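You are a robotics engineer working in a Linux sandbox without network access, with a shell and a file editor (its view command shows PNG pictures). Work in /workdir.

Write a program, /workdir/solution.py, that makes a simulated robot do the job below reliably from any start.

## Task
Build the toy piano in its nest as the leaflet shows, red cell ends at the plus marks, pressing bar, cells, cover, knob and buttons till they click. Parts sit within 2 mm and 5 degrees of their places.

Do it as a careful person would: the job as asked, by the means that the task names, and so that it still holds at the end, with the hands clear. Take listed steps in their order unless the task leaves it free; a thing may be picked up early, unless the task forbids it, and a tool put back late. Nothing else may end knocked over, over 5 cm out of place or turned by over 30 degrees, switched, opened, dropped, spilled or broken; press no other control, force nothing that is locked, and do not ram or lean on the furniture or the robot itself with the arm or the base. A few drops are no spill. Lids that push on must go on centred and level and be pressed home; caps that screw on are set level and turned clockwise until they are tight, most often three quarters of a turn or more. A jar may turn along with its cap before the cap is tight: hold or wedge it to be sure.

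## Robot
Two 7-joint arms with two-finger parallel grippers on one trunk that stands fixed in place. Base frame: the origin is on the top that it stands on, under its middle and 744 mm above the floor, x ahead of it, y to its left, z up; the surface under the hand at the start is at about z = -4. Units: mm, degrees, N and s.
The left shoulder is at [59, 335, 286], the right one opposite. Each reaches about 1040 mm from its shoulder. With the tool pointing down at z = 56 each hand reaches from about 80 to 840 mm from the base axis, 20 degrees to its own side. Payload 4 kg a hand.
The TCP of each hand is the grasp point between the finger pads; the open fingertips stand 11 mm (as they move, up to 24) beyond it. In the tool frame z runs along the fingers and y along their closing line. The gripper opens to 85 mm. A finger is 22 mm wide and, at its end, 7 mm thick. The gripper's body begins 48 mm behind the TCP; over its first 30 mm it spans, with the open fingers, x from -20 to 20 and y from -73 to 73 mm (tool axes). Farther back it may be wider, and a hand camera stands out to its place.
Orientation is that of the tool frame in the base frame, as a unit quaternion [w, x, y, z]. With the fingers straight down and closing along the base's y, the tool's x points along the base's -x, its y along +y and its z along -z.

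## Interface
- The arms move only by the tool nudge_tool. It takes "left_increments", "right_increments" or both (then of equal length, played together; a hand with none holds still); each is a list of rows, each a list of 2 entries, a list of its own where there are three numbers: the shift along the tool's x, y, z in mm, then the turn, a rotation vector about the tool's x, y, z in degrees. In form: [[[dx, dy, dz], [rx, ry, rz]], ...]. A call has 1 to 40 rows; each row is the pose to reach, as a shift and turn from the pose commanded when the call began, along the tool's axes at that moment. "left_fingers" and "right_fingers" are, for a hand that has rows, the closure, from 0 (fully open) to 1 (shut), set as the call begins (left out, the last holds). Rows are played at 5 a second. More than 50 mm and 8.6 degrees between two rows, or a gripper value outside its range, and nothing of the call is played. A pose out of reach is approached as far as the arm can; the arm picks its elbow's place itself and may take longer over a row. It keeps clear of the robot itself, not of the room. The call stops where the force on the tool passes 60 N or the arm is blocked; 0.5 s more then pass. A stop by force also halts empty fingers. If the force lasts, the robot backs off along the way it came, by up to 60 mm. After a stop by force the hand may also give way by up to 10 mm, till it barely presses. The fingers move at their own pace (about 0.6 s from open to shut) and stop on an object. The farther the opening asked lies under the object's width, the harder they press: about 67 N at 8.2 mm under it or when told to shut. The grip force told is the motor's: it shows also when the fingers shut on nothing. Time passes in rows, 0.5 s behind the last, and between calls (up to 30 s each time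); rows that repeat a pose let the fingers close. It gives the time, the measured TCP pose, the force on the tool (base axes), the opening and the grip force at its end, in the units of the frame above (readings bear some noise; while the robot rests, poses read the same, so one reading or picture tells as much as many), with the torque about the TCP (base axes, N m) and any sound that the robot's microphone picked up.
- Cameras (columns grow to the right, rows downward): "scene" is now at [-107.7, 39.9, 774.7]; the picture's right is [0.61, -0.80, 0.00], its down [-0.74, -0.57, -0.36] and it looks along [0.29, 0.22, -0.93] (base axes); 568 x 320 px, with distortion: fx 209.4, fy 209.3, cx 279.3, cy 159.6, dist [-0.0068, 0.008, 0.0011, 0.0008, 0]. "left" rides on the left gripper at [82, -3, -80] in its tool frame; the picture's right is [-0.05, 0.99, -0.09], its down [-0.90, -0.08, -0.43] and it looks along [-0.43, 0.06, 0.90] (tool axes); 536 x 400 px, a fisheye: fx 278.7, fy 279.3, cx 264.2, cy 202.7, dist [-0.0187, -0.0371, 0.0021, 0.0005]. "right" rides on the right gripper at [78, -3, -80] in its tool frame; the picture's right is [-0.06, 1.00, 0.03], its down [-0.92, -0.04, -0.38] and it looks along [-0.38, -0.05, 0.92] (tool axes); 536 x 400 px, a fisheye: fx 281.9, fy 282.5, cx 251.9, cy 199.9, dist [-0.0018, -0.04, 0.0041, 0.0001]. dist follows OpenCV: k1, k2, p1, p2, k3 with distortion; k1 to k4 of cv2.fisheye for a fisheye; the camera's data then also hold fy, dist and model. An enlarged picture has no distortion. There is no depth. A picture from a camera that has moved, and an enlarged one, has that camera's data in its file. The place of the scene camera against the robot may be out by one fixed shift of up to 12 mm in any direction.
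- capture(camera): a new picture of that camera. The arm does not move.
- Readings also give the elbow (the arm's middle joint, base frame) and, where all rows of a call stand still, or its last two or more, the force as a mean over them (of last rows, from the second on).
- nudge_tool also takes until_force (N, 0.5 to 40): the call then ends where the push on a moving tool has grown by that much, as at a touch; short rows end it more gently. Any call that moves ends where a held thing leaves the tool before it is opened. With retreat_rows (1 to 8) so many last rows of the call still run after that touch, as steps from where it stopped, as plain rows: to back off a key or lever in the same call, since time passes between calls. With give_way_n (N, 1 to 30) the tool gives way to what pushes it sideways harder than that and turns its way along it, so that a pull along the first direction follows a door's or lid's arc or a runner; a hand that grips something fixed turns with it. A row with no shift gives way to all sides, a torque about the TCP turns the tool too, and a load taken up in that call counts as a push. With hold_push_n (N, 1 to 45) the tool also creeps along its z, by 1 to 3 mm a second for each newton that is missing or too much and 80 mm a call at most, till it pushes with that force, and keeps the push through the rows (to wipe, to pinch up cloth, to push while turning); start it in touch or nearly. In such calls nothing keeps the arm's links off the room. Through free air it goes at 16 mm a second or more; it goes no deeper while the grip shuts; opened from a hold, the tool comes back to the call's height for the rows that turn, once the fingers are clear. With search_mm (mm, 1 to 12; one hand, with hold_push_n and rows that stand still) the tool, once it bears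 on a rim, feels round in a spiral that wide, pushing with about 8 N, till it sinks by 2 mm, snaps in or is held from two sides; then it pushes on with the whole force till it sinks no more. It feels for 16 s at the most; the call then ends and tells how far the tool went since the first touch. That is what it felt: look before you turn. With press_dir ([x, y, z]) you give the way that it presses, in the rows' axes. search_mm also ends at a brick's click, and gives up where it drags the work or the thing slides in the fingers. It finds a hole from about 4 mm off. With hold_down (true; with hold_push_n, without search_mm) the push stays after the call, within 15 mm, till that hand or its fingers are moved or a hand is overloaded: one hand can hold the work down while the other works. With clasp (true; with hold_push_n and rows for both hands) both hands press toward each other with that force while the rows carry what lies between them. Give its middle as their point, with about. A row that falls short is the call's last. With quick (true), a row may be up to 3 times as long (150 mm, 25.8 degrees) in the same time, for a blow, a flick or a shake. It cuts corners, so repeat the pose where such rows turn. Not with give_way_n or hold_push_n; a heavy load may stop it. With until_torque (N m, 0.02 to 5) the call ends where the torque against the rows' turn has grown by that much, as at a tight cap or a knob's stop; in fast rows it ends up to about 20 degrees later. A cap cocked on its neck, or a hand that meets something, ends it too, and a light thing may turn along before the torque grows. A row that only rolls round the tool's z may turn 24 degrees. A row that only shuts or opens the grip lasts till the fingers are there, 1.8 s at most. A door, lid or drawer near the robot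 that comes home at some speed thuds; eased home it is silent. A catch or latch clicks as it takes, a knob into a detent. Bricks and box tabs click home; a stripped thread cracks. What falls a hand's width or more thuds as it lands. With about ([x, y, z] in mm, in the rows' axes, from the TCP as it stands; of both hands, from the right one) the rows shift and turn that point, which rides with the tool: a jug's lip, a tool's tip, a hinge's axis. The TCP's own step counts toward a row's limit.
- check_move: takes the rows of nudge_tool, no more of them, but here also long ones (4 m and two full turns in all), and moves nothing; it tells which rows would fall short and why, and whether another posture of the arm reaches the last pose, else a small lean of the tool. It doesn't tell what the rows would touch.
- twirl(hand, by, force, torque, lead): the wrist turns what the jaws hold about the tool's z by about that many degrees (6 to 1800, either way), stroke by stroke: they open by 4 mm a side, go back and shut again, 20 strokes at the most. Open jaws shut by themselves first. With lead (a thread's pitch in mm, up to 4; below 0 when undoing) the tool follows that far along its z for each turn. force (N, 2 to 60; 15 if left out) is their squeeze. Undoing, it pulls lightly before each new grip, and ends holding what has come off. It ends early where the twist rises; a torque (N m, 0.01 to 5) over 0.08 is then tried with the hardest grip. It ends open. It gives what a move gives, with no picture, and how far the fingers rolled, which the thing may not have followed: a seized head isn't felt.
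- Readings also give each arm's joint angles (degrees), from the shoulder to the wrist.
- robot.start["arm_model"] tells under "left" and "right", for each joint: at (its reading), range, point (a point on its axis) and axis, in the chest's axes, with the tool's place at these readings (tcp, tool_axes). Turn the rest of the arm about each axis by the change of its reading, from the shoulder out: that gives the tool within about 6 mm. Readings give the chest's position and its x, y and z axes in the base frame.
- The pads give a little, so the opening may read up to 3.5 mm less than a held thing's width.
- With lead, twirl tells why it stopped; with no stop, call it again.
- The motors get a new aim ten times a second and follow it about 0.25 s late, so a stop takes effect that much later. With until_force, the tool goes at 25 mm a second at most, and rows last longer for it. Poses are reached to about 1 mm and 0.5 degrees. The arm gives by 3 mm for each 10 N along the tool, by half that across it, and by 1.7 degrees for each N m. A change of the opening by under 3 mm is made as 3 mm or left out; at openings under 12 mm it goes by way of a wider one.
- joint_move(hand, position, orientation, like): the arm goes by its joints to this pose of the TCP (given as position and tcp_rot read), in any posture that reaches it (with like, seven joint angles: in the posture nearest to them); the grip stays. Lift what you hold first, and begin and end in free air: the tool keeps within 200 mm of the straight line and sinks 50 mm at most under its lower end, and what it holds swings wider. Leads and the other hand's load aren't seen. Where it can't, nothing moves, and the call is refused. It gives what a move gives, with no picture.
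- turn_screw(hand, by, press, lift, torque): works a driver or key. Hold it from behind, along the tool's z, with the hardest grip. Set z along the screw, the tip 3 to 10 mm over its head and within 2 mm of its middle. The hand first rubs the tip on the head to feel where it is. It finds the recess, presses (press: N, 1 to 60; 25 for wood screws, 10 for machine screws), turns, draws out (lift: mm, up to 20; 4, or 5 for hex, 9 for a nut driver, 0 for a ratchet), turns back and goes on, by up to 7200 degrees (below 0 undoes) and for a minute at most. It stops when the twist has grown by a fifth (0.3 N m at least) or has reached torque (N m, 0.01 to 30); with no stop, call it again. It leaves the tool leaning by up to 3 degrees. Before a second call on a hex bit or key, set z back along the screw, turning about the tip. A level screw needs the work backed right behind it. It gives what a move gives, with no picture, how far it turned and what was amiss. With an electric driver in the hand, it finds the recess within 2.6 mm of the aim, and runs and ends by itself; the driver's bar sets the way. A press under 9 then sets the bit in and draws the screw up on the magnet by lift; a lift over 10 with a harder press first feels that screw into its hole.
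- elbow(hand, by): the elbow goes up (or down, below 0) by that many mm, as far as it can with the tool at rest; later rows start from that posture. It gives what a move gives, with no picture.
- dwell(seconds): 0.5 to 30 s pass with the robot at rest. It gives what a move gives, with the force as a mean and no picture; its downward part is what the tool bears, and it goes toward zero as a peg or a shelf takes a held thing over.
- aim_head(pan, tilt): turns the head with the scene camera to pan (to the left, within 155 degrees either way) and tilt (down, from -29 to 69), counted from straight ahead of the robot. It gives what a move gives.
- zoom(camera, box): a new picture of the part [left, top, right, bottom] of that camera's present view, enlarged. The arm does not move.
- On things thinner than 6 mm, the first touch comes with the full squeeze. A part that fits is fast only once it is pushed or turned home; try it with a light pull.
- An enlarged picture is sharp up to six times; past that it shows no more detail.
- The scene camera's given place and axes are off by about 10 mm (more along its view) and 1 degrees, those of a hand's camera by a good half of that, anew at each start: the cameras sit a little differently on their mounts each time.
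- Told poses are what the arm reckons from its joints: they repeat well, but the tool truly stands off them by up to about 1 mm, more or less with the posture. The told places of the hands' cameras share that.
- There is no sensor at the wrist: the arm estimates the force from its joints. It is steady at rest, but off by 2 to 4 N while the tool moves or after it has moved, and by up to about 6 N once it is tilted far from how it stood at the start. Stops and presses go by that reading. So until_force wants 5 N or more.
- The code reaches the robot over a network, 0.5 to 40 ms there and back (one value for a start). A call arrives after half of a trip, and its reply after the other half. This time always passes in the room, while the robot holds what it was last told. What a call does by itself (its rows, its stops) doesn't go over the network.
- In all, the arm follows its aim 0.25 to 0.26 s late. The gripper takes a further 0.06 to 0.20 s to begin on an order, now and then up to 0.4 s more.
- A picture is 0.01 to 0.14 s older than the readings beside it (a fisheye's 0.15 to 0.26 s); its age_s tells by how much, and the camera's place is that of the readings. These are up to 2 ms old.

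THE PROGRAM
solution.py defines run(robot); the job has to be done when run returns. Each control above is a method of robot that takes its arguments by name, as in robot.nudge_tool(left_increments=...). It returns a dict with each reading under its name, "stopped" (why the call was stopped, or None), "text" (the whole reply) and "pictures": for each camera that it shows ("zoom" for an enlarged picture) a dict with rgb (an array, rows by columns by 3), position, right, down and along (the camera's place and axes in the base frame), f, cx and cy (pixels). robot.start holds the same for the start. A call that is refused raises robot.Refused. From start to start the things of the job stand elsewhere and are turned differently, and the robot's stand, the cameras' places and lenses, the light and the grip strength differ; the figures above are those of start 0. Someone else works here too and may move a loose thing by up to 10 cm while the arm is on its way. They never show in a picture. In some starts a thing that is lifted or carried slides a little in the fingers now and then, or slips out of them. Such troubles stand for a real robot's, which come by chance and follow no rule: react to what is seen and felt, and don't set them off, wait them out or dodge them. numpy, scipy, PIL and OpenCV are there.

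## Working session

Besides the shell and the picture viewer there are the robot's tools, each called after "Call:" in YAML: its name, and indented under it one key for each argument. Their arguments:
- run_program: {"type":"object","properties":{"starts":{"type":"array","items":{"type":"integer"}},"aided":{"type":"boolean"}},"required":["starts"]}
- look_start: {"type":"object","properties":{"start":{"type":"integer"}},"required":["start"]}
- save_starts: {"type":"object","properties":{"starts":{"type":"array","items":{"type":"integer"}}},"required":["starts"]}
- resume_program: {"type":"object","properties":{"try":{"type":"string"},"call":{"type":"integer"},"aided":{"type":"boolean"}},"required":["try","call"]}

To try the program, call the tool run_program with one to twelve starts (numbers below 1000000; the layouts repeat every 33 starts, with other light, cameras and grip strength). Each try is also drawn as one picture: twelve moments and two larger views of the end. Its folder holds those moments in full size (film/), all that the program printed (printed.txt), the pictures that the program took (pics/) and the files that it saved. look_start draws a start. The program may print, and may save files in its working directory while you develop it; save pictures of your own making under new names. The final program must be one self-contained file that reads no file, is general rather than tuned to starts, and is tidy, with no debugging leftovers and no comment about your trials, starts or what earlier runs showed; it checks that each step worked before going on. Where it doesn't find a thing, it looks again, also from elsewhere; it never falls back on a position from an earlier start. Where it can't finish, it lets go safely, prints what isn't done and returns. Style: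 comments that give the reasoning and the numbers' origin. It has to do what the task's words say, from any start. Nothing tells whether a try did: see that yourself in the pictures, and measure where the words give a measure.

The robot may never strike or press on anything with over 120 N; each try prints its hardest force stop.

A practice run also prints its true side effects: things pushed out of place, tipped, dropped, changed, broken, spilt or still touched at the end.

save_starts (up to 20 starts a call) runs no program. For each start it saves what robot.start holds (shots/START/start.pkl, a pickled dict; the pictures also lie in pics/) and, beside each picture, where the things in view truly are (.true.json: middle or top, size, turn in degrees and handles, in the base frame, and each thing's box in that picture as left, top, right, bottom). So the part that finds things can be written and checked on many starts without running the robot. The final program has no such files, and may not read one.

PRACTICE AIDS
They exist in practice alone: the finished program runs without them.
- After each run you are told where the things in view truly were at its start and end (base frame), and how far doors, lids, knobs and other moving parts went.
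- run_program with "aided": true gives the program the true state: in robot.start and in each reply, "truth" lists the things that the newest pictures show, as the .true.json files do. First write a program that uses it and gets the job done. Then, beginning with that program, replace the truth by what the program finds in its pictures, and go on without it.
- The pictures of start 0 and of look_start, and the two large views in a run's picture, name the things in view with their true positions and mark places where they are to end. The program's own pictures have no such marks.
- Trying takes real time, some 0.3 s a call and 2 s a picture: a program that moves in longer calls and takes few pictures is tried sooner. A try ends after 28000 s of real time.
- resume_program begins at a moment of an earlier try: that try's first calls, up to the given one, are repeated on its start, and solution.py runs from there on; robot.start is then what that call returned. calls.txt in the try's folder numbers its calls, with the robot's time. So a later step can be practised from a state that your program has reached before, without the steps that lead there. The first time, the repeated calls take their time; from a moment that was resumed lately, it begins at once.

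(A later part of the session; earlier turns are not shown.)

View /workdir/v/a.png

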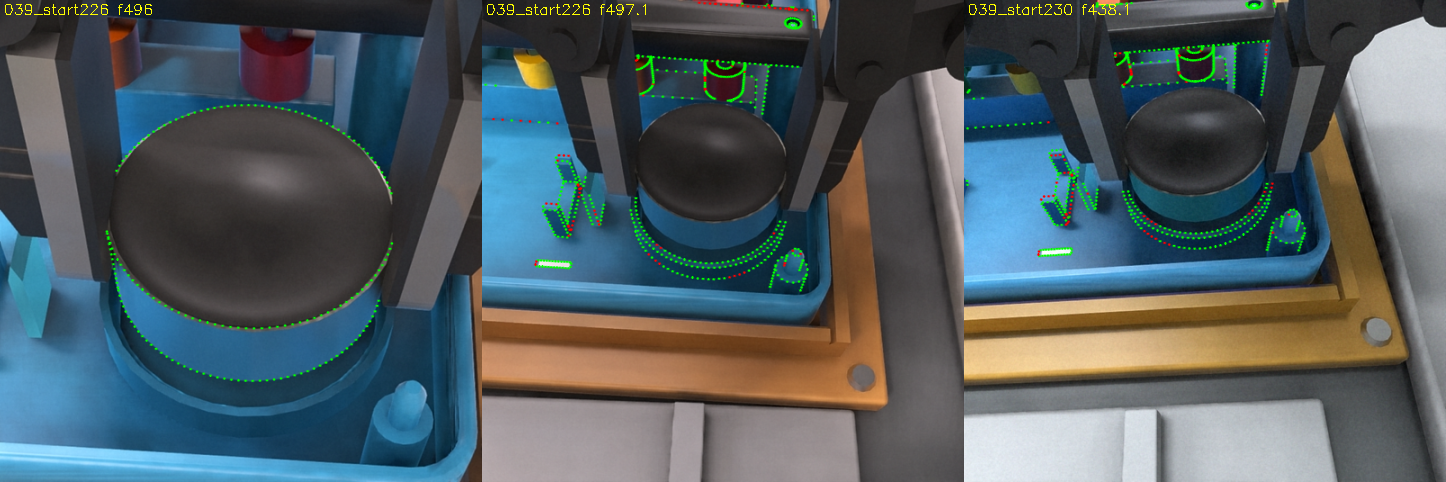

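```bash
cd /workdir && wc -l src/*.py && sed -n 1,130p src/c_models.py
```

```text
    81 src/a_geom.py
   191 src/b_shape.py
   224 src/c_models.py
   299 src/d_vision.py
    88 src/e_detect.py
   439 src/f_arm.py
   151 src/g_setup.py
   154 src/h_kit.py
   238 src/i_find.py
   206 src/j_plan.py
   158 src/k_search.py
   442 src/l_job.py
  2671 total
# ---------------------------------------------------------------------------
# The kit, measured from enlarged pictures at scale 1 (key pitch 28 mm). All its parts
# share one scale. Base frame: origin on the floor under the middle of the row of key
# pins, x to the player's right, y away from the player.
# ---------------------------------------------------------------------------
KEY_X = (np.arange(8) - 3.5) * 28.0
CELL_X = (-36.0, 18.0, 72.0)
SOCKET_X = (-40.0, 0.0, 40.0)
MARK_X, MARK_Y = 17.2, 60.0     # polarity marks, from the middle of their cell's place
FLOOR_HEIGHT = 10.6             # the base's floor above the table


@cache
def base_shape():
    s = Shape()

    def blade(x, y, w, length, top):
        s.box((x - w, y - length, 0), (x + w, y + length, top - 2), edges=False)
        s.line((x, y - length, top), (x, y + length, top))
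        for a in (-1, 1):
            s.line((x + a * w, y - length, 0), (x + a * w, y + length, 0), X * a, -Z)
            for b in (-1, 1):
                s.line((x + a * w, y + b * length, 0), (x + a * w, y + b * length, top - 2), X * a, Y * b)

    s.box((-108, -5.9, 0), (108, 5.9, 12.8), step=3)
    for x in KEY_X:
        s.pin(x, 0, 12.8, 25.05, 1.97, 1, 1.8)
    for x in np.arange(-112, 113, 28):
        blade(x, -45, 0.6, 4, 19.7)
    for x in (-100, -56, 0, 56, 100):
        s.box((x - 1.9, -82, 0), (x + 1.9, -62, 2.05))
    for g in (-1, 1):
        s.pin(g * 56, -72, 2, 12.65, 1.97, 1, 1.8)
        for x, y, r, shoulder, tip in ((116, 0, 5, 25.6, 33.1), (118, -26, 4, 14.85, 22.05),
                                       (118, 66, 4, 14.85, 22.05)):
            s.drum((g * x, y, 0), r, shoulder)
            s.circle((g * x, y, shoulder), r, 90, 0)
            s.pin(g * x, y, shoulder, tip, 1.97, 1, 2)
    for x in (-63, -9, 45, 99):
        blade(x, 41, 1, 5, 16.1)
    for middle, g in itertools.product(CELL_X, (-1, 1)):
        x = middle + g * 18
        s.box((x - 2, 33.4, 0), (x + 2, 48.6, 3.8))
        s.box((x - 2, 31.35, 0), (x + 2, 33.4, 12.1))
        s.box((x - 2, 48.6, 0), (x + 2, 50.65, 12.1))
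        # Only the stroke that plus and minus share: which is which is read from their colour.
        s.outline([(middle + g * MARK_X + a * 4.9, MARK_Y + b, 0) for a, b in ((1, 1), (-1, 1), (-1, -1), (1, -1))])
    s.circle((-96, 39, 6), 22.8, 90, 0)
    s.circle((-96, 39, 6), 21.3, 90, 180)
    s.circle((-96, 39, 0), 22.8, -90, 0)
    for lo, hi in (((-128, -99), (-125.3, 75)), ((125.3, -99), (128, 75)),
                   ((-128, -99), (128, -96.6)), ((-128, 72.6), (128, 75))):
        s.box(lo + (0,), hi + (16.2,), edges=False)
    s.box((-136, -108, -10), (136, 84, -0.3), edges=False)
    s.box((-147, -120, -10), (147, 95, -5), edges=False)
    return s


def board_shape():
    s = Shape(1.0)
    s.box((-112.9, -11, 0), (112.9, 11, 1.6), step=3)
    for x in KEY_X:
        s.circle((x, 0, 1.6), 5)
    for x in (-56, 56):
        s.hole(x, 2.3, 1.6)
    return s


@cache
def strip_shape(curl=0.0):
    """The rubber strip, with its ends bent up (or down, below 0) by curl degrees."""
    s = Shape(1.0)
    s.box((-110, -8, 0), (110, 8, 2.8), step=2.5)
    s.boxes.clear()
    for x in KEY_X:
        s.circle((x, 0, 8.8), 4.8, 90, 10)
        s.circle((x, 0, 2.8), 6.0, -90, 10)
    for x in (-56, 56):
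        s.hole(x, 2.35, 2.8)
    # Under its own weight a beam's slope grows fastest near the middle and levels off outward.
    along = np.linspace(-110, 110, 221)
    slope = np.radians(curl) * np.sign(along) * (1 - (1 - np.abs(along) / 110) ** 3)
    line = np.cumsum(np.column_stack([np.cos(slope), 0 * slope, np.sin(slope)]), axis=0)
    line = (line + line[::-1] * (-1, 1, 1)) / 2
    s.spine = line - line[110]

    def bent(points):
        angle = np.interp(points[:, 0], along, slope)
        spin = Rotation.from_rotvec(-angle[:, None] * Y)
        middle = np.column_stack([np.interp(points[:, 0], along, c) for c in s.spine.T])
        return middle + spin.apply(points * (0, 1, 1)), spin

    s.rows[:, :3], spin = bent(s.rows[:, :3])
    for i in (3, 6, 9):
        s.rows[:, i:i + 3] = spin.apply(s.rows[:, i:i + 3])
    for p in bent(np.outer(np.arange(-100, 101, 20), X))[0]:
        s.box(p + (-10, -8, 1), p + (10, 8, 1.4), edges=False)
    s.drums += [(p, 4.3, 7.3, 2) for p in bent(np.outer(KEY_X, X))[0]]
    return s


def key_shape():
    """Origin under the pin hole; the body lies toward -y."""
    s = Shape(1.0)
    s.box((-12.9, -95, 0), (12.9, -39, 14), 2.0, step=1.5)
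    s.box((-4.05, -41, 0), (4.05, -9, 13.75), 0.45)
    s.box((-3.1, -10, 0), (3.1, -3, 8))
    s.step = 0.6
    s.drum((0, 0, 0), 5.95, 8)
    s.circle((0, 0, 8), 5.95, 90, 0, arc=(-55, 235))
    s.circle((0, 0, 0), 5.95, -90, 0, arc=(-55, 235))
    s.hole(0, 2.35, 8)
    return s


def bar_shape():
    s = Shape(0.6)
    s.box((-122, -7, 0), (122, 7, 8), 1.2, step=1.5)
    for x in (-116, 116):
        s.hole(x, 2.2, 8)
    return s


def speaker_shape():
    s = Shape(1.0)
    s.drum((0, 0, 0), 19.8, 12)
    s.circle((0, 0, 0), 19.8, -90, 0)
    s.circle((0, 0, 12), 19.8, 90, 0)
    return s
```

```bash
cd /workdir && cat src/j_plan.py
```

```text
# ---------------------------------------------------------------------------
# Choosing the hand and the grasp.
# ---------------------------------------------------------------------------
TAKE_GAP, LEAVE_GAP = 8.0, 3.5      # how much wider than a part the fingers stand to take it and to let it go
MEET_GAP = 20.0                     # and to take it from the other hand
DETOUR = 45                         # the cost of setting a part down on the way and taking it anew


@cache
def grasp_pose(grip, scale, heading, tilt):
    """The TCP in the part's frame. The hand tilts about its closing line, so the pads stay flat on the part."""
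    x, up = (a.ravel() for a in np.meshgrid(span(11, 0.25), np.arange(0, 30, 0.25)))
    pad = np.column_stack([x, 0 * x, fingertip(grip.width * scale) - up])
    rounded = np.hypot(np.maximum(np.abs(x) - 8, 0), np.maximum(3 - up, 0)) <= 3
    pad = apply(hand_pose(heading, tilt), pad[rounded])
    lift = grip.tips * scale - pad[:, 2].min()
    touch = pad[pad[:, 2] + lift < grip.top * scale].mean(0)
    return shift(*(np.array(grip.place) * scale - touch[:2]), lift) @ hand_pose(heading, tilt)


def finger_points(opening):
    """Points all over the last 30 mm of both fingers: the pads, and the links behind them."""
    x, y, up = (a.ravel() for a in np.meshgrid(np.linspace(-1, 1, 14), span(1, 0.2), (0, 4, 7.5, 12.5, 18, 24, 30)))
    pads = np.column_stack([10 * x, np.copysign(opening / 2, y) + 6.6 * y, fingertip(opening) - up])
    links = pads * (0.8, 1, 1) + np.outer(y * np.interp(up, (7.5, 12.5), (4.7, 6.6)), Y)
    return np.vstack([pads, links[up > 7]])


def fingertip_marks(opening):
    """Two slabs just beyond the fingertips, to stand for whatever they have run into."""
    marks = Shape()
    for y in (-opening / 2 - 6.6, opening / 2):
        marks.box((-8, y, fingertip(opening) - 1), (8, y + 6.6, fingertip(opening) + 3), edges=False)
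    return marks


def crowding(T, opening, obstacles):
    """How many of the fingers' points lie in or under these bodies."""
    points = apply(T, finger_points(opening))
    return sum(body.shape.hides(body.local(points), body.local(T[:3, 3] + 1e4 * Z), 0.2).sum() for body in obstacles)


def clutter(view, body, T, opening):
    """A cost for the edges that the view shows beside the body, where the fingertips would come down.

    A few millimetres of a cradle outweigh a detour. The edges beside a long part are mostly those of its rack, well below it.
    """
    tip = fingertip(opening)
    profile = ((11.5, -3, 0), (11.5, 7.5, 0), (11.5, -3, 8), (11.5, 7.5, 8), (8.5, 11.5, 8))
    prints = [apply(T, [(a * x, g * (opening / 2 + y), tip - z) for a in (-1, 1) for x, y, z in profile]) for g in (-1, 1)]
    px = view.f / view.project(body.middle)[1]
    own = view.silhouette([body.world(corners) for corners in body.shape.solids()])
    own = cv2.dilate(own, np.ones((int(3 * px) | 1,) * 2))
    steps, details = (np.count_nonzero(edges & (view.silhouette(prints) > own)) / px for edges in (view.steps, view.details))
    return min(1.5 * steps + 22 * np.sqrt(details), 30 if body.size > 150 else 200)


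@dataclass(frozen=True)
class Manner:
    """How a part sits in a hand."""
    arm: Arm
    grip: object        # a Grip or a Pinch
    heading: int
    tilt: int


def roomy_grips(grip, body, obstacles):
    """The grip moved along the body to where the fingers have most room: between two fins, they have 1 mm to spare."""
    grips = [replace(grip, place=(grip.place[0] + x, 0), cost=abs(x) / 3) for x in span(14, 1)]
    found = []
    for tilt, yaw in itertools.product((0, 13), (0, 180)):
        crowds = [crowding(raised(body.pose @ turn(Z * yaw) @ grasp_pose(other, body.scale, 0, tilt), 3),
                           grip.width * body.scale + TAKE_GAP, obstacles) + other.cost for other in grips]
        found.append(grips[2 + np.argmin(np.convolve(crowds, (1, 2, 3, 2, 1), "valid"))])
    return found


def holds(arms, kind, grips, body, spare, hindrance):
    """The ways to hold the body, as {manner: (cost, grasp)}, each at its best turn within the part's symmetry.

    A cost of 10 is about as bad as a tilt of 20 degrees. hindrance(T, opening) gives the cost of what is in the way.
    """
    found = {}
    for grip, back, tilt in itertools.product(dict.fromkeys(grips), (0, 180), (0, 13, -13, 20, -20, 30, 40, 50)):
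        if back and kind.repeat < 360:
            continue
        opening = grip.width * body.scale + spare
        for yaw in range(0, 360, kind.repeat):
            grasp = turn(Z * yaw) @ grasp_pose(grip, body.scale, grip.heading + back, tilt)
            T = body.pose @ grasp
            strains = {arm: arm.strain(opening, T, shift(Z * 70) @ T) for arm in arms}
            if min(strains.values()) < np.inf:
                # Tilted backward, the camera comes low and sees the part at a glancing angle.
                cost = grip.cost + max(tilt ** 2 / 40, -1.5 * tilt) + hindrance(T, opening)
                for arm, strain in strains.items():
                    manner = Manner(arm, grip, grip.heading + back, tilt)
                    if cost + strain < found.get(manner, [np.inf])[0]:
                        found[manner] = (cost + strain, grasp)
    return found


@dataclass
class Carry:
    """One hand takes a part with one grasp and sets it down with another that the part's symmetry makes alike."""
    cost: float
    manner: Manner
    take: np.ndarray
    leave: np.ndarray


def best_carry(start, end, failures):
    """The cheapest manner that both sets of holds share; one that has failed costs more each time, and so does its arm."""
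    carries = [Carry(start[manner][0] + end[manner][0] + sum(20 * (other == manner) + 8 * (other.arm is manner.arm) for other in failures),
                     manner, start[manner][1], end[manner][1]) for manner in start if manner in end]
    return min(carries, key=lambda carry: carry.cost, default=Carry(np.inf, None, None, None))


def pinch_poses(pinch, body, tilts):
    """Costs, sides, tilts and poses of the TCP for that pinch. The pads square up a part that sits 24 degrees askew."""
    frame = body.pose_at(pinch.place[0])
    line = frame[:3, :3] @ pinch.line
    heading, slope = np.degrees([np.arctan2(line[1], line[0]), np.arcsin(np.clip(line[2], -1, 1))])
    for side, tilt, askew in itertools.product((90, -90), tilts, span(24, 8)):
        lean = slope - askew * np.copysign(1, slope)
        # Leaning more than the part does is a last resort, to keep off a wall.
        excess = max(0, -8 - askew, askew - np.clip(abs(slope), 8, 16))
        # Leaning farther, the knuckles would come down to the height of the base's pins.
        if abs(lean) < 36:
            yield (lean ** 2 / 30 + tilt ** 2 / 60 + 1.3 * abs(askew) + 12 * excess + abs(pinch.place[0]) / 2, side, tilt,
                   shift(apply(frame, np.array(pinch.place) * body.scale)) @ turn(unit(np.cross(line, Z)) * lean)
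                   @ hand_pose(heading + side, tilt) @ shift(Z * (pinch.reach - fingertip(pinch.width))))


def stands_up(grasp):
    """Whether the hand can set the part upright on the table with this grasp."""
    return grasp[2, 2] < -0.6 and abs(grasp[2, 1]) < 0.45


def between_fins(pinches, body, piano):
    """The pinches of a long part that lies on the base, slid so that every other one is between two fins."""
    slide = round((body.local(piano.world((KEY_X[4], -45, 0)))[0] + 7) % 14 - 7)
    return [replace(pinch, place=(pinch.place[0] + slide, *pinch.place[1:])) for pinch in pinches]


def best_pinch(arms, part, pinches, obstacles, seen):
    """How to pick up a part that lies anyhow. seen(T, opening) gives the cost of what a picture shows in the way."""
    carries = [Carry(np.inf, None, None, None)]
    for pinch in pinches:
        width = pinch.width * part.body.scale
        for cost, side, tilt, T in pinch_poses(pinch, part.body, (0, 20, 45)):
            grasp = inv(part.body.pose_at(pinch.place[0])) @ T
            # The fingers need room both open and shut, but may stop a little short.
            cost += (12 * np.sqrt(sum(crowding(raised(T, 2), width + spare, obstacles) for spare in (0, TAKE_GAP)))
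                     + seen(T, width + TAKE_GAP) + DETOUR * (not stands_up(grasp)) + part.slip_cost(tilt))
            for arm in arms:
                manner = Manner(arm, pinch, side, tilt)
                failed = sum(other.grip == pinch for other in part.failures) + part.failures.count(manner)
                carries.append(Carry(cost + arm.strain(width + TAKE_GAP, T, raised(T, 70)) + 15 * failed,
                                     manner, grasp, grasp))
    return min(carries, key=lambda carry: carry.cost)


def carry_askew(arm, T):
    """Brings a long part to above T, turned by 30 degrees on the way, unless it has to turn farther anyhow.

    Should it fall, it then comes to lie across the base's walls and rail, not in a groove too narrow for the fingers.
    """
    here, there = arm.aloft(arm.aim), arm.aloft(T)
    ways = [(0, [])]
    for yaw, share in itertools.product((30, -30, 20, -20), (0, 0.1, 0.2)):
        poses = [U @ arm.load.pose @ turn(Z * yaw) @ inv(arm.load.pose) for U in (blend(here, there, share), there)]
        poses = [U for U in poses if arm.strain(arm.opening, U) < 40 and arm.clearance(U, load=arm.load) > 10]
        if gap(here, there)[1] < 90:
            ways.append((50 * share + sum(arm.strain(arm.opening, U) - 40 - 2 * abs(yaw) for U in poses), poses))
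    for U in min(ways, key=lambda way: way[0])[1]:
        arm.travel(U)


def meeting(giver, kind):
    """Where the hands can meet in the air so that the other one takes the load from its top side.

    Gives the giver's pose, the taker's pinch and its grasp, or None.
    """
    taker, load = giver.other, giver.load
    own, grasps = giver.balls(np.eye(4)), []
    for pinch in kind.pinches:
        for cost, _, _, grasp in pinch_poses(pinch, Body(kind.laid, np.eye(4), load.scale), (0, 20)):
            balls = taker.balls(load.pose @ grasp, pinch.width + MEET_GAP)
            room = np.min(np.linalg.norm(own[:, None, :3] - balls[:, :3], axis=2) - own[:, 3:] - balls[:, 3])
            if room > 5:
                grasps.append((cost + 3 * max(0, 15 - room) + gap(load.pose @ grasp, np.eye(4))[0] / 2, pinch, grasp))
    options = [(np.inf, None)]
    places = [(280, 0), (360, 0), (440, 0), (360, 120), (360, -120)]
    for (cost, pinch, grasp), place, lean, spin in itertools.product(
            sorted(grasps, key=lambda option: option[0])[:6], places, (45, 70, 90), range(0, 360, 30)):
        T = shift(*place, giver.room.table + 200) @ turn(X * -giver.sign * lean) @ hand_pose(spin, 0)
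        U = T @ load.pose @ grasp
        # Each hand comes from its own side. The limp strip must not stand on end.
        if U[1, 2] * giver.sign > 0.4 and U[2, 2] < 0.3:
            for arm, V in ((giver, T), (taker, U)):
                drawn_back = V @ shift(Z * -90)
                cost += arm.strain(WIDE, V, drawn_back) + 3 * max(0, 50 - arm.clearance(drawn_back, WIDE))
            options.append((cost + 100 * kind.long * abs((T @ load.pose)[2, 0]), (T, pinch, grasp)))
    return min(options, key=lambda option: option[0])[1]
```

```bash
cd /workdir && cat src/l_job.py
```

```text
# ---------------------------------------------------------------------------
# The job.
# ---------------------------------------------------------------------------
def from_side(wanted):
    """The cost of a camera's place, for a look from that direction."""
    return lambda arm, T, direction: np.linalg.norm(direction - wanted) + arm.effort(T) / 150


class Job:
    def __init__(self, rig, arms):
        self.rig, self.arms = rig, arms
        base = base_from_head(self.rig)
        columns = [(*arm.shoulder[:2], 63) for arm in self.arms] + [(-45, 0, 63)]
        self.room = Room(-4, base.pose @ shift(0, 235, -FLOOR_HEIGHT), columns)
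        for arm, other in zip(self.arms, self.arms[::-1]):
            arm.room, arm.other = self.room, other
        # The arm that has the base at the handier distance measures it; the other one then only its own camera.
        first = min(self.arms, key=lambda arm: abs(np.linalg.norm((base.pose[:3, 3] - arm.shoulder)[:2]) - 400))
        base, redness = calibrate(first, base, (40, 40, 12, 5, 0.06), 3)
        self.room.table = base.pose[2, 3] - FLOOR_HEIGHT
        self.room.leaflet = base.pose @ shift(0, 243, -FLOOR_HEIGHT)
        base, more = calibrate(first.other, base, (0.7, 0.7, 0.7, 0.1, 0.001), 2)
        sheet, hues = read_leaflet(self.arms, base)
        self.room.leaflet = flat(*sheet.pose[:2, 3], self.room.table, yaw_of(base.pose))
        self.parts = parts_list(hues, redness + more)
        self.piano = base       # the base with all that is built in so far
        self.table = Table(self.arms, base, self.parts)

    def seat(self, part, piano=None):
        piano = piano or self.piano
        pose = piano.pose @ part.seat
        pose[:3, 3] = piano.world(part.seat[:3, 3])
        return Body(part.kind.laid, pose, piano.scale)

    # Looking and planning ------------------------------------------------
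    def look_from(self, body, cost):
        """A picture of the body from the cheapest place, by cost(arm, pose, the direction toward the camera)."""
        size = body.size
        places = [(arm, T, unit((T @ arm.mount)[:3, 3] - body.middle)) for arm in self.arms
                  for T in arm.outlooks(body.middle, 185 + 0.35 * size, 4 + size / 17)]
        places.sort(key=lambda place: cost(*place))
        # Where there is no way to one place, there is mostly none to its neighbours.
        for arm, T, _ in places[:2] + places[3::4]:
            with suppress(Setback):
                arm.travel(T, WIDE)
                return arm, arm.look(around(body.middle, size / 2 + 35))
        raise Setback("no camera can get over it")

    def settle(self, part, guess, arm, view, found):
        """Takes the best of what was found for the part, or notes that it is not at the guessed place."""
        # Out of all attitudes, some will match half of the edges of nearly anything.
        # Once it has been sought in vain a few times, a poorer match has to do.
        least = (0.57 if part.astray and not part.kind.long else 0.33) - 0.04 * min(len(self.table.refuted[part.looks]), 3)
        found = [body for body in found if body.score > least and self.table.loose(part, body) and self.table.could_be(part, body)]
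        part.located = bool(found)
        if not found:
            self.table.refuted[part.looks].append(guess)
            self.table.look_about(arm, guess)
            raise Setback("it is not where it was thought to be")
        part.body = max(found, key=lambda body: body.score - apart(body, guess) / 300)
        self.table.note(view, part.body.middle, part.kind.size / 2)
        self.table.forget(part.body)

    def inspect(self, part, rough):
        """Looks at an upright part from above, with the hand that is likely to take it, turned about as it will be then."""
        kind = part.kind
        carry = best_carry(*(holds(self.arms, kind, kind.grips, body, TAKE_GAP, lambda T, opening: 0)
                             for body in (rough, self.seat(part))), part.failures)

        # A lamp's reflection can wash out a glossy top, so each look after a miss is from another side.
        misses = len(self.table.refuted[part.looks])
        sight = turn(X * 14 * min(misses, 1)) @ turn(Z * 137 * misses)

        def cost(arm, T, direction):
            likely = carry.manner and arm is carry.manner.arm
            return tilt_of(sight @ toward(direction)) + (gap(T, rough.pose @ carry.take)[1] / 12 if likely else arm.effort(T) / 4 + 20)

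        arm, view = self.look_from(rough, cost)
        found = spot(view, part, self.room.table, rough.scale, rough.middle, 30, [replace(rough, score=1.0)])
        self.settle(part, rough, arm, view, found)
        part.body = best_fit(kind, part.body, [view], freedom(kind, 3, 5, 8), widths=(2, 1.2, 0.6, 0.3, 0.2))
        return [view, self.look_across(part, view)] if kind is BAR else [view]

    def look_across(self, part, above):
        """From above, the plain bar hardly shows how high its ends are, and one of them may have come off its rail."""
        body = replace(part.body, pose=flat(*part.body.pose[:3, 3], yaw_of(part.body.pose)))
        front = body.pose[:3, 1] * -np.sign(body.pose[:3, 1] @ self.piano.pose[:3, 1])
        _, view = self.look_from(body, from_side(unit(Z + 0.55 * front)))
        body = fit(sighted(body, above), [above, view], (0, 1, 8, 0, 5, 0.5, 0), widths=(0.8, 0.5, 0.3),
                   search=(0, span(1.5, 0.5), span(16, 0.5), 0, span(6, 0.25), span(0.5, 0.25), 0))
        part.body = best_fit(BAR, centred(body), [above, view], freedom(BAR, 1, 1, 1), widths=(0.5, 0.3, 0.2))
        return view

    def examine(self, part, rough):
        """Looks at a part that may lie anyhow, from above and from both sides."""
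        across = rough.pose[:3, 0 if part.kind is KEY else 1] * (1, 1, 0)
        views = []
        for wanted in (unit(Z + 0.55 * unit(across)), unit(Z - 0.55 * unit(across)), Z):
            arm, view = self.look_from(rough, from_side(wanted))
            views.insert(0, view)
        self.settle(part, rough, arm, view, [fallen(views, part, rough, self.piano)])
        return views

    def plan(self, part, view):
        """The next carry, and the free spot where it ends if the seat is easier to get to from there.

        There is no carry for a long part that had better be slid away from the leaflet first.
        """
        kind, body = part.kind, part.body
        near = [self.piano] + part.bumps + self.table.neighbours(body)
        grips = kind.grips + (roomy_grips(kind.grips[0], body, near) if part.astray and kind in (BOARD, BAR) else [])

        def seen(T, opening):
            """On the piano, its model tells better than a picture what is in the way."""
            return 0 if covers(self.piano, body, -15) else clutter(view, body, T, opening)

        start = {}
        if tilt_of(body.pose) < 25:
            start = holds(self.arms, kind, grips, body, TAKE_GAP,
                          lambda T, opening: 12 * np.sqrt(crowding(raised(T, 1.5), opening, near)) + seen(T, opening))
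            start = {manner: (cost + part.slip_cost(manner.tilt), grasp) for manner, (cost, grasp) in start.items()}
        end = holds(self.arms, kind, grips, self.seat(part).carried(shift(Z * kind.drop)), LEAVE_GAP,
                    lambda T, opening: 40 * np.sqrt(crowding(T, opening, [self.piano])))
        direct = best_carry(start, end, part.failures)
        options = [(direct.cost, direct, None)]
        least = [min((cost for cost, _ in ways.values()), default=np.inf) for ways in (start, end)]
        # Each detour makes the next one dearer, the more so for a long part, which mostly goes back to its rack.
        # The thin board is hard to get off the bare table, so it goes there only as a last resort.
        detour = DETOUR * (1 + part.detours * (3 if kind.long else 1))
        if direct.cost > sum(least) + detour and (kind is not BOARD or direct.cost > 400):
            for pose in itertools.islice(self.table.free_spots(part, np.eye(4)), 0, 200, 5):
                there = holds(self.arms, kind, grips, replace(body, pose=pose), TAKE_GAP, lambda T, opening: 0)
                first, second = best_carry(start, there, part.failures), best_carry(there, end, part.failures)
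                options.append((first.cost + second.cost + detour, first, pose))
                if options[-1][0] < sum(least) + detour + 8:
                    break
        if part.astray or not start:
            pinches = between_fins(kind.pinches, body, self.piano) if kind.long and covers(self.piano, body) else kind.pinches
            pinch = best_pinch(self.arms, part, pinches, near, seen)
            options.append((pinch.cost + detour + least[1], pinch, None))
        x, y, _ = apply(inv(self.room.leaflet), body.middle)
        if kind.long and abs(x) < 212 and y > -25:
            options.append((200 * (not part.failures), None, None))
        cost, carry, pose = min(options, key=lambda option: option[0])
        if cost == np.inf:
            raise Setback("no hand can get at it")
        return carry, pose

    # Taking --------------------------------------------------------------
    def take(self, part, carry, views):
        arm, grip, kind, body = carry.manner.arm, carry.manner.grip, part.kind, part.body
        T, width = body.pose_at(grip.place[0]) @ carry.take, grip.width * body.scale
        arm.travel(raised(T, 45), width + TAKE_GAP)
        if arm.feel(raised(T, grip.depth + 16)) > 4:
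            raise Setback("the hand met something above it")
        # This last picture, at a slant, gives the height, and shows whether the part is still there.
        views = views + [arm.look(body.world(body.shape.corners() * 1.1 + np.sign(body.shape.corners()) * 10))]
        body = fit(sighted(body, views[0]), views, (1, 1, 6, 0, 0, 0, 0), search=(0, 0, span(9, 0.5), 0, 0, 0, 0))
        body = best_fit(kind, centred(body), views, freedom(kind, 1, 1, 3), [self.piano])
        if not part.astray:
            # From above alone, a part that leans on something may seem to lean the other way.
            level = replace(body, pose=flat(*body.pose[:3, 3], yaw_of(body.pose)))
            spread = np.multiply(freedom(kind, 2, 5, min(1000 / kind.size, 15))[:6], (1, 1, 1, 1, 1, 0.3))
            body = second_opinion(kind, body, level, spread, views, freedom(kind, 1, 1, 3), [self.piano])
        body = fit(body, views[-1:], freedom(kind, 0.7, 0.2, 0.3), [self.piano], widths=(0.8, 0.5, 0.3, 0.2))
        if body.score < (0.45 if part.astray else 0.6):
            raise Setback("it does not lie as it was seen")
        part.body = body
        if part.home is None:
            part.home = flat(*body.pose[:3, 3], yaw_of(body.pose))
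        T = body.pose_at(grip.place[0]) @ carry.take
        if arm.clearance(T) < -10:
            raise Setback("the hand has no room to take it that way")
        if arm.feel(raised(T, grip.depth + 5)) > 3 or arm.feel(T, 3) > max(grip.slack, (3.5 + kind.long) * part.astray):
            part.bumps.append(Body(fingertip_marks(arm.opening), arm.pose))
            raise Setback("the fingers met something beside it")
        if arm.pose[2, 3] > T[2, 3] + 0.7:
            # Pressed on what it lies on with 10 to 15 N, the pads do not ride up over a thin part.
            arm.move(shift(Z * (-4 if kind is BOARD else -2.5)) @ arm.aim)
        try:
            arm.close_on(width, kind.squeeze)
        finally:
            if arm.opening > width + 3:
                part.bumps.append(Body(fingertip_marks(arm.opening), raised(arm.pose, 5)))
        # The pads centre it and square it up; what else the hand was off by stays.
        off = inv(T) @ arm.pose
        off = shift(off[:3, 3] * (1, 0, 1)) @ turn(rotvec(off) * Y)
        arm.load, arm.droop = Body(kind.laid, inv(carry.leave @ off), body.scale), kind.droop

    def hand_over(self, kind, giver, T, pinch, grasp):
        """The other hand takes the part in the air, from its top side."""
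        taker, width = giver.other, pinch.width * giver.load.scale
        giver.travel(T)
        U = giver.pose @ giver.load.pose @ grasp
        taker.parked = False
        taker.fly(U @ shift(Z * -90), width + MEET_GAP)
        try:
            if taker.feel(U) > 3:
                raise Setback("the hands do not get close enough to each other")
            taker.close_on(width, kind.squeeze)
            taker.load, taker.droop, giver.load = replace(giver.load, pose=inv(grasp)), 2 * kind.droop, None
        finally:
            free = giver if taker.load else taker
            free.grip(free.opening + MEET_GAP)
            free.move(free.aim @ shift(Z * -90), 12)

    def finger_on(self, part, way=0 * X):
        """Sets shut fingertips on the middle of the part's top, with a hand that can go that way from there.

        Upright, their flat ends keep it level; tilted, they bear with one corner, and may cock it.
        """
        top = part.body.world((0, part.kind.grips[0].place[1], part.kind.shape.corners()[-1, 2]))
        options = []
        for arm, heading, tilt in itertools.product(self.arms, range(0, 360, 15), (0, 3, 10, 20, 30, 40)):
            T = shift(top) @ hand_pose(heading, tilt) @ shift(min(2 * tilt, 10), 0, -fingertip(0))
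            cost = tilt + 10 * max(0, 3 - arm.clearance(T, 0)) if way.any() else 10 * tilt
            options.append((cost + arm.strain(0, T, shift(Z * 70) @ T, shift(way) @ T) + arm.effort(T), arm, T))
        cost, arm, T = min(options, key=lambda option: option[0])
        if cost == np.inf:
            raise Setback("no finger can get at it")
        arm.travel(T, 0)
        arm.feel(shift(Z * 12) @ T)
        arm.feel(shift(Z * -4) @ T, 2)
        return arm

    def slide_out(self, part):
        """Slides a long part along the leaflet's foot, where no finger fits behind it, till its middle is well beside the sheet."""
        way = self.room.leaflet[:3, 0] * (-290 - apply(inv(self.room.leaflet), part.body.middle)[0])
        # Even drawn slowly, it follows the fingers by only 90 percent.
        arm = self.finger_on(part, way / 0.9)
        arm.press(10)
        # In the shadows there, touch tells better than a picture whether it has really left its rack.
        if apply(arm.pose, Z * fingertip(0))[2] < self.room.table + 15:
            arm.drag(way / 0.9, 10)
            part.body, part.astray = part.body.carried(shift(way)), True
        arm.move(shift(Z * 25) @ arm.aim, 8)
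        part.bumps, part.failures = [], []

    # Setting down --------------------------------------------------------
    def set_aside(self, part, arm, pose):
        T = pose @ inv(arm.load.pose)
        arm.travel(T)
        if arm.feel(shift(Z * 12) @ T) > 3:
            raise Setback("something is in the way on the free spot")
        arm.feel(shift(Z * -6) @ T, 2)
        part.body, part.bumps = replace(arm.load, pose=pose), []
        part.astray |= part.kind.long
        arm.release(TAKE_GAP)

    def put_down(self, part, arm):
        """Sets the held part on a free spot: upright if the grasp allows, else as it lay."""
        attitude = np.eye(4) if stands_up(inv(arm.load.pose)) else turn(rotvec(turn(Z * -yaw_of(part.body.pose)) @ part.body.pose))
        spots = list(itertools.islice(self.table.free_spots(part, attitude), 300))
        costs = [arm.strain(WIDE, pose @ inv(arm.load.pose), shift(Z * 90) @ pose @ inv(arm.load.pose))
                 + i / 10 + 200 * (part.kind is BOARD and i > 1) for i, pose in enumerate(spots)]
        if min(costs, default=np.inf) == np.inf:
            raise Setback("there is no free spot to set it down")
        self.set_aside(part, arm, spots[int(np.argmin(costs))])

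    def measure(self, part, arm):
        """Finds the held part and the piano in the same pictures, so that the arm's own errors cancel; gives the seat."""
        kind, expected = part.kind, arm.load.carried(arm.pose)
        views = arm.look_over(expected) + [arm.look(around(self.seat(part).middle, 75))]
        expected = replace(expected, pivot=inv(arm.load.pose) @ shift(Z * 20))
        doubt, widths = (2, 0.5, 1, 1, 3, 0 if kind.repeat == ROUND else 1, 0), (0.8, 0.5, 0.3, 0.2)
        load = best_fit(kind, expected, views, doubt, widths=widths, search=(span(4, 0.5), 0, span(2, 0.5), 0, span(3, 0.5), 0, 0))
        # It may have slid or swung in the plane of the pads.
        load = second_opinion(kind, load, load, (6, 0, 4, 0, 8, 0), views, doubt)
        if load.score < 0.4:
            raise Setback("it does not sit in the fingers as it was taken")
        arm.load = load.carried(inv(arm.pose))
        return self.seat(part, fit(self.piano, views, (0.7, 0.7, 0.5, 0.1, 0.1, 0.15, 0), [load], widths=widths))

    def lined_up(self, part, arm):
        """Whether the held part is right over its seat: it sinks just as well where it has slid off beside its pins."""
        seat = self.measure(part, arm)
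        load = arm.load.carried(arm.pose)
        return part.kind.misfit(load, seat.carried(shift(Z * (load.pose - seat.pose)[2, 3]))) < 3

    def insert(self, part, arm):
        """Lowers the held part onto its pins or into its rim by feel, presses it if it should click, and lets go."""
        kind, seat = part.kind, self.seat(part)

        def target(height):
            return shift(Z * height) @ seat.pose @ inv(arm.load.pose)

        def jammed():
            return arm.pose[2, 3] > target(max(kind.drop + 1.5, kind.entry - 3.5))[2, 3]

        if kind.long:
            carry_askew(arm, target(kind.entry + 20))
        arm.travel(target(kind.entry + 20))
        arm.move(target(kind.entry + 20), 12)
        seat = self.measure(part, arm)
        for attempt in range(3):
            arm.feel(target(kind.entry + 4))
            seat = self.measure(part, arm)
            arm.move(target(kind.entry + 2))
            arm.feel(target(kind.drop or -1.5), 2)
            if not jammed():
                break
            if attempt:
                arm.press(10, search_mm=3)
                if self.rig.clicked or not jammed() and self.lined_up(part, arm):
                    break
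            arm.ease()
            arm.feel(shift(Z * (target(kind.entry + 4) - arm.aim)[2, 3]) @ arm.aim)
        else:
            raise Setback("it jams above its seat")
        if kind.clicks:
            # Pushed harder than they squeeze, the pads would slide down the part.
            with suppress(Setback):
                arm.press_till_click(min(float(arm.read("grip_force")) + 6, 45))
        arm.release(LEAVE_GAP)

    def check_seat(self, part, arm, proud):
        """Looks whether the part lies on its seat, or up to that far above it. One picture tells the height to 2 mm."""
        arm.move(arm.aloft(arm.aim))
        arm.grip(70)
        seat = self.seat(part)
        views, widths = arm.look_over(seat), (0.8, 0.5, 0.3, 0.2)
        piano = fit(self.piano, views, (0.7, 0.7, 0.5, 0.1, 0.1, 0.15, 0), [seat], widths=widths)
        seat = self.seat(part, piano)
        refit = partial(best_fit, BAR) if part.kind is BAR else fit
        part.body = refit(centred(seat), views, freedom(part.kind, 1, 1, 2), [piano],
                          search=(span(2, 0.5), span(2, 0.5), np.arange(-1, proud + 3, 0.5), 0, 0, 0, 0))
        height = np.clip((part.body.pose - seat.pose)[2, 3], 0, proud)
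        if part.body.score < 0.6 or part.kind.misfit(part.body, seat.carried(shift(Z * height))) > 3 + proud / 4:
            part.astray = True
            raise Setback("it has come to lie off its seat")

    def press_home(self, part):
        """Presses on the part till it clicks."""
        arm = self.finger_on(part)
        arm.press_till_click(50)
        arm.ease()
        arm.move(shift(Z * 25) @ arm.aim, 8)
        if not self.rig.clicked:
            if part.kind is BAR and part.astray:
                # It looks the same from below, but clicks only the right way up.
                part.body = turned(part.body, DOWN)
            part.astray = True
            raise Setback("it does not click")

    # One part after the other --------------------------------------------
    def advance(self, part):
        """Takes the part once, and brings it to its seat or to a better place."""
        self.table.tune(part)
        rough = part.body
        if not part.located:
            rough, part.bumps = self.table.next_sighting(part), []
        views = (self.examine if part.astray else self.inspect)(part, rough)
        # What has merely fallen onto its seat is lifted and set down properly.
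        if not (part.kind.clicks or part.dropped) and part.kind.misfit(part.body, self.seat(part)) < 2.5:
            part.seated = True
            return
        carry, aside = self.plan(part, views[0])
        if carry is None:
            return self.slide_out(part)
        arm = carry.manner.arm
        part.failures.append(carry.manner)
        part.dropped = False
        self.take(part, carry, views)
        part.detours += isinstance(carry.manner.grip, Pinch) or aside is not None
        if isinstance(carry.manner.grip, Pinch):
            if not stands_up(carry.leave) and (place := meeting(arm, part.kind)):
                self.hand_over(part.kind, arm, *place)
                arm = arm.other
            self.put_down(part, arm)
        elif aside is not None:
            self.set_aside(part, arm, aside)
        else:
            self.insert(part, arm)
            if not part.kind.clicks:
                self.check_seat(part, arm, 0)
            elif not self.rig.clicked:
                self.check_seat(part, arm, 4)
                self.press_home(part)
            part.seated = True
        part.failures.pop()

    def let_go(self, part):
        """Leaves both hands empty and clear, whatever went wrong."""
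        for arm in sorted(self.arms, key=lambda arm: arm.load is not None):
            if arm.load and arm.holding:
                with suppress(Setback):
                    arm.ease()
                    self.put_down(part, arm)
            if arm.load and arm.holding:
                with suppress(Setback):
                    arm.feel(shift(Z * (self.room.table - arm.aim[2, 3])) @ arm.aim, 10)
            if arm.load:
                last = arm.load.carried(arm.pose)
                part.body = Body(last.shape, flat(*last.pose[:2, 3], self.room.table + 20, yaw_of(last.pose)), last.scale)
                part.astray, part.bumps = True, []
                part.dropped = (last.pose - self.seat(part).pose)[2, 3] > 30
            if arm.load or arm.aloft(arm.pose)[2, 3] > arm.pose[2, 3] + 10:
                arm.release(LEAVE_GAP)

    def install(self, part):
        setbacks, self.rig.clicked = 0, False
        for _ in range(16):
            try:
                self.advance(part)
            except Setback as setback:
                print(f"{part.name}: {setback}")
                with suppress(Setback):
                    self.let_go(part)
                setbacks += 1
                part.astray |= setbacks > 4
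                # Pulling at a part that has clicked home would lift the piano out of its nest.
                part.seated = part.kind.clicks and self.rig.clicked
            if part.seated:
                shape = self.piano.shape.joined(part.kind.laid, part.seat[:3, 3])
                self.piano = replace(self.piano, shape=shape)
                self.room.tallest = max(self.room.tallest, self.piano.world(shape.corners())[:, 2].max() - self.room.table)
                return
        raise Lost(f"the {part.name} could not be fitted")

    def build(self):
        while self.table.unseen.mean() > 0.1 and self.table.survey(1):
            pass
        try:
            for part in self.parts:
                self.install(part)
            print("The piano is built.")
        except Lost as loss:
            print(f"Stopped, as {loss}. Not fitted: {', '.join(part.name for part in self.parts if not part.seated)}.")
        for arm in self.arms:
            with suppress(Setback):
                arm.park()


def run(robot):
    rig = Rig(robot)
    arms = [Arm(rig, side) for side in ("left", "right")]
    for _ in range(3):
        try:
            return Job(rig, arms).build()
        except Setback as setback:
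            print(f"Setting up: {setback}")
    print("Nothing is built.")
```

```bash
cd /workdir && cat src/h_kit.py
```

```text
# ---------------------------------------------------------------------------
# The parts: how each kind is held, and where each one belongs.
# ---------------------------------------------------------------------------
HUES = dict(red=3, orange=26, yellow=50, green=129, teal=179, blue=224, purple=268, pink=332)
ROUND = 15      # a round part counts as looking the same after every turn of so many degrees


@dataclass(frozen=True)
class Grip:
    """Where the pads take an upright part. Lengths are in the part's own frame, at scale 1."""
    width: float            # between the pads
    tips: float             # the height down to which the fingertips reach
    top: float              # the part's height there
    place: tuple = (0, 0)
    heading: int = 0        # the way that the held faces run
    cost: float = 0.0
    slack: float = 1.6      # how far short of that the fingertips may stop

    @property
    def depth(self):
        return self.top - self.tips

    def shifted(self, *offsets):
        """This grip, and the same at these offsets along x, for where something is in the way."""
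        return [replace(self, place=(x, self.place[1]), cost=20 * (abs(x) > abs(offsets[0]))) for x in offsets]


@dataclass(frozen=True)
class Pinch:
    """Where the pads may take a part that lies anyhow, from any side that is square to their closing line."""
    place: tuple
    line: tuple
    width: float
    reach: float            # how far beyond that place the fingertips go
    depth: float = 10.0
    slack: float = 3.0


@dataclass(eq=False)
class Kind:
    name: str
    shape: Shape
    repeat: int             # the turn after which it looks the same
    grips: list
    pinches: list
    entry: float            # how far above its seat it meets the pins or rims that guide it
    rest: float = 3.0       # about how high above the table its origin waits
    squeeze: float = 9.0    # how far under its width the fingers are told to close
    drop: float = 0.0       # how far above its seat it is let go, where the fingers have no room lower down
    droop: float = 0.0      # how far its ends hang down in the hand, as they swing
    clicks: bool = False

    @property
    def size(self):
        return self.shape.size

    @property
    def long(self):
        return self.repeat == 180

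    @property
    def laid(self):
        """Its shape on a flat surface; the strip's own is that in which it sags between the rails of its rack."""
        return strip_shape() if self is STRIP else self.shape

    def misfit(self, body, seat):
        """How far the body is off that seat, in mm or degrees, leaving out turns that do not show."""
        off, half = inv(seat.pose) @ body.pose, self.repeat / 2
        spin = 0 if self.repeat == ROUND else abs((yaw_of(off) + half) % self.repeat - half)
        return max(np.linalg.norm(off[:3, 3]), tilt_of(off) - 1, spin - 1)


def along(*sections):
    """Pinches every 14 mm along a long part, from (height of the middle, line, width, reach)."""
    return [Pinch((x, 0, z), tuple(line), width, reach) for x in span(42, 14) for z, line, width, reach in sections]


def all_round(diameter, height, reach):
    return ([Pinch((0, 0, height / 2), tuple(turn(Z * yaw)[:3, 0]), diameter, reach) for yaw in range(0, 180, ROUND)]
            + [Pinch((0, 0, height / 2), tuple(Z), height, 0)])


# The board and the rubber strip are held by their edges, so gently, and deep, since the pads ride up
# over less than 2 mm; the board between two of the base's fins. A key's body has neighbours 2 mm
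# away, but the stems are 20 mm apart. The plain bar is held off its middle, so that the camera sees
# one of its ends. The rings around the speaker and the buttons are 6 mm high.
BOARD = Kind("contact board", board_shape(), 180, Grip(22, -2.3, 1.6).shifted(14, -14, 42, -42),
             along((0.8, Y, 22, 3), (0.8, Z, 1.6, -3)), 10.6, rest=13.6, squeeze=3.5, drop=7.5)
STRIP = Kind("dome strip", strip_shape(8), 180, [Grip(16, -2.3, 2.8, slack=3.5)],
             along((1.4, Y, 16, 3), (4.4, Z, 8.8, 2)), 9, rest=7, squeeze=3.5, drop=3.5, droop=45)
KEY = Kind("key", key_shape(), 360,
           [Grip(8.1, 5, 13.75, (0, -22), 90, slack=4), Grip(25.8, 4, 14, (0, -72), 90, 30, slack=5)],
           [Pinch((0, y, 7), tuple(line), width, reach) for y, line, width, reach in (
               (-22, X, 8.1, 2), (-22, Z, 13.75, 3), (-55, X, 25.8, 2), (-55, Z, 14, -3), (-75, X, 25.8, 2))], 14, rest=2)
BAR = Kind("key bar", bar_shape(), 180, Grip(14, 1.5, 8).shifted(28, 56),
           along((4, Y, 14, 3), (4, Z, 8, 1)), 7.5, rest=13.6, clicks=True)
SPEAKER = Kind("speaker", speaker_shape(), ROUND, [Grip(39.6, 6, 12)], all_round(39.6, 12, 0), 6, squeeze=5, drop=3)
CELL = Kind("cell", cell_shape(), 360, Grip(14.3, -3.5, 3.5).shifted(0, 20, -20) + [Grip(50.4, -3.5, 3.5, (0, 0), 90, 20)],
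            [Pinch((x, 0, 0), tuple(turn(X * roll)[:3, 1]), 14.3, 3.5) for x in span(20, 10) for roll in (0, 25, -25)]
            + [Pinch((0, 0, 0), tuple(X), 50.4, 3)], 12.3, rest=12, clicks=True)
COVER = Kind("cover", cover_shape(), 360, Grip(8.6, 7.5, 24, (0, 9.3), slack=4).shifted(0, 25, -25),
             [Pinch((0, 9.3, 14), tuple(Y), 8.6, 5)], 8, rest=22.7, clicks=True)
BUTTON = Kind("button", cap_shape(8.95, 12.85, 6.8, 15.7), ROUND, [Grip(17.9, 7, 12.85)],
              all_round(17.9, 14, -0.5), 6, rest=4, clicks=True)
KNOB = Kind("knob", cap_shape(12.45, 13.4, 11.1, 15.2), ROUND, [Grip(24.9, 5, 13.4, slack=3.5)],
            all_round(24.9, 14, 0), 9, rest=4, clicks=True)


@dataclass(eq=False)
class Part:
    name: str
    kind: Kind
    seat: np.ndarray        # its pose on the base
    colour: str = None
    hue: float = None       # the middle of the hues in which it is sought
    body: Body = None       # where it was last known to be
    home: np.ndarray = None     # where it was first found
    located: bool = False   # whether it should still be there
    astray: bool = False    # whether it has fallen, and may lie on any face
    dropped: bool = False   # whether no hand has gone for it since it fell
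    seated: bool = False
    detours: int = 0        # how often it has been set down on the way
    failures: list = field(default_factory=list)    # the manners of holding it that did not work out
    bumps: list = field(default_factory=list)       # where the fingers met something beside it

    @property
    def looks(self):
        """The same for parts that can stand in for each other."""
        return self.kind.name, self.colour

    def slip_cost(self, tilt):
        """Off a flat surface, only the corners of tilted pads get hold of the board's thin edges."""
        racked = not self.astray or self.home is not None and gap(self.body.pose, self.home)[0] < 8
        return 0 if self.kind is not BOARD or racked or tilt_of(self.body.pose) > 10 else 4 * max(0, 20 - abs(tilt))


def parts_list(hues, redness):
    """The parts in the leaflet's order, with the colours read from it and the cells turned to the plus marks."""
    def coloured(kind, seats, seen, names):
        _, order = linear_sum_assignment(wrap(np.subtract.outer(seen, [HUES[name] for name in names])) ** 2)
        return [Part(f"{names[i]} {kind.name}", kind, seat, names[i], HUES[names[i]]) for i, seat in zip(order, seats)]

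    names = list(HUES)
    return [Part(BOARD.name, BOARD, shift(0, -72, 2.05)),
            Part(STRIP.name, STRIP, shift(0, -72, 3.65)),
            *coloured(KEY, [shift(x, 0, 12.8) for x in KEY_X], hues[:8], names),
            Part(BAR.name, BAR, shift(0, 0, 25.6)),
            Part(SPEAKER.name, SPEAKER, shift(-96, 39, 0)),
            *[Part(f"cell {i + 1}", CELL, flat(x, 41, 10.9, 0 if redness[i] > 0 else 180)) for i, x in enumerate(CELL_X)],
            Part(COVER.name, COVER, shift(0, 19, 38.7)),
            *coloured(KNOB, [shift(94, 27, 38.7)], hues[11:], names),
            *coloured(BUTTON, [shift(x, -14, 38.7) for x in SOCKET_X], hues[8:11], names)]
```

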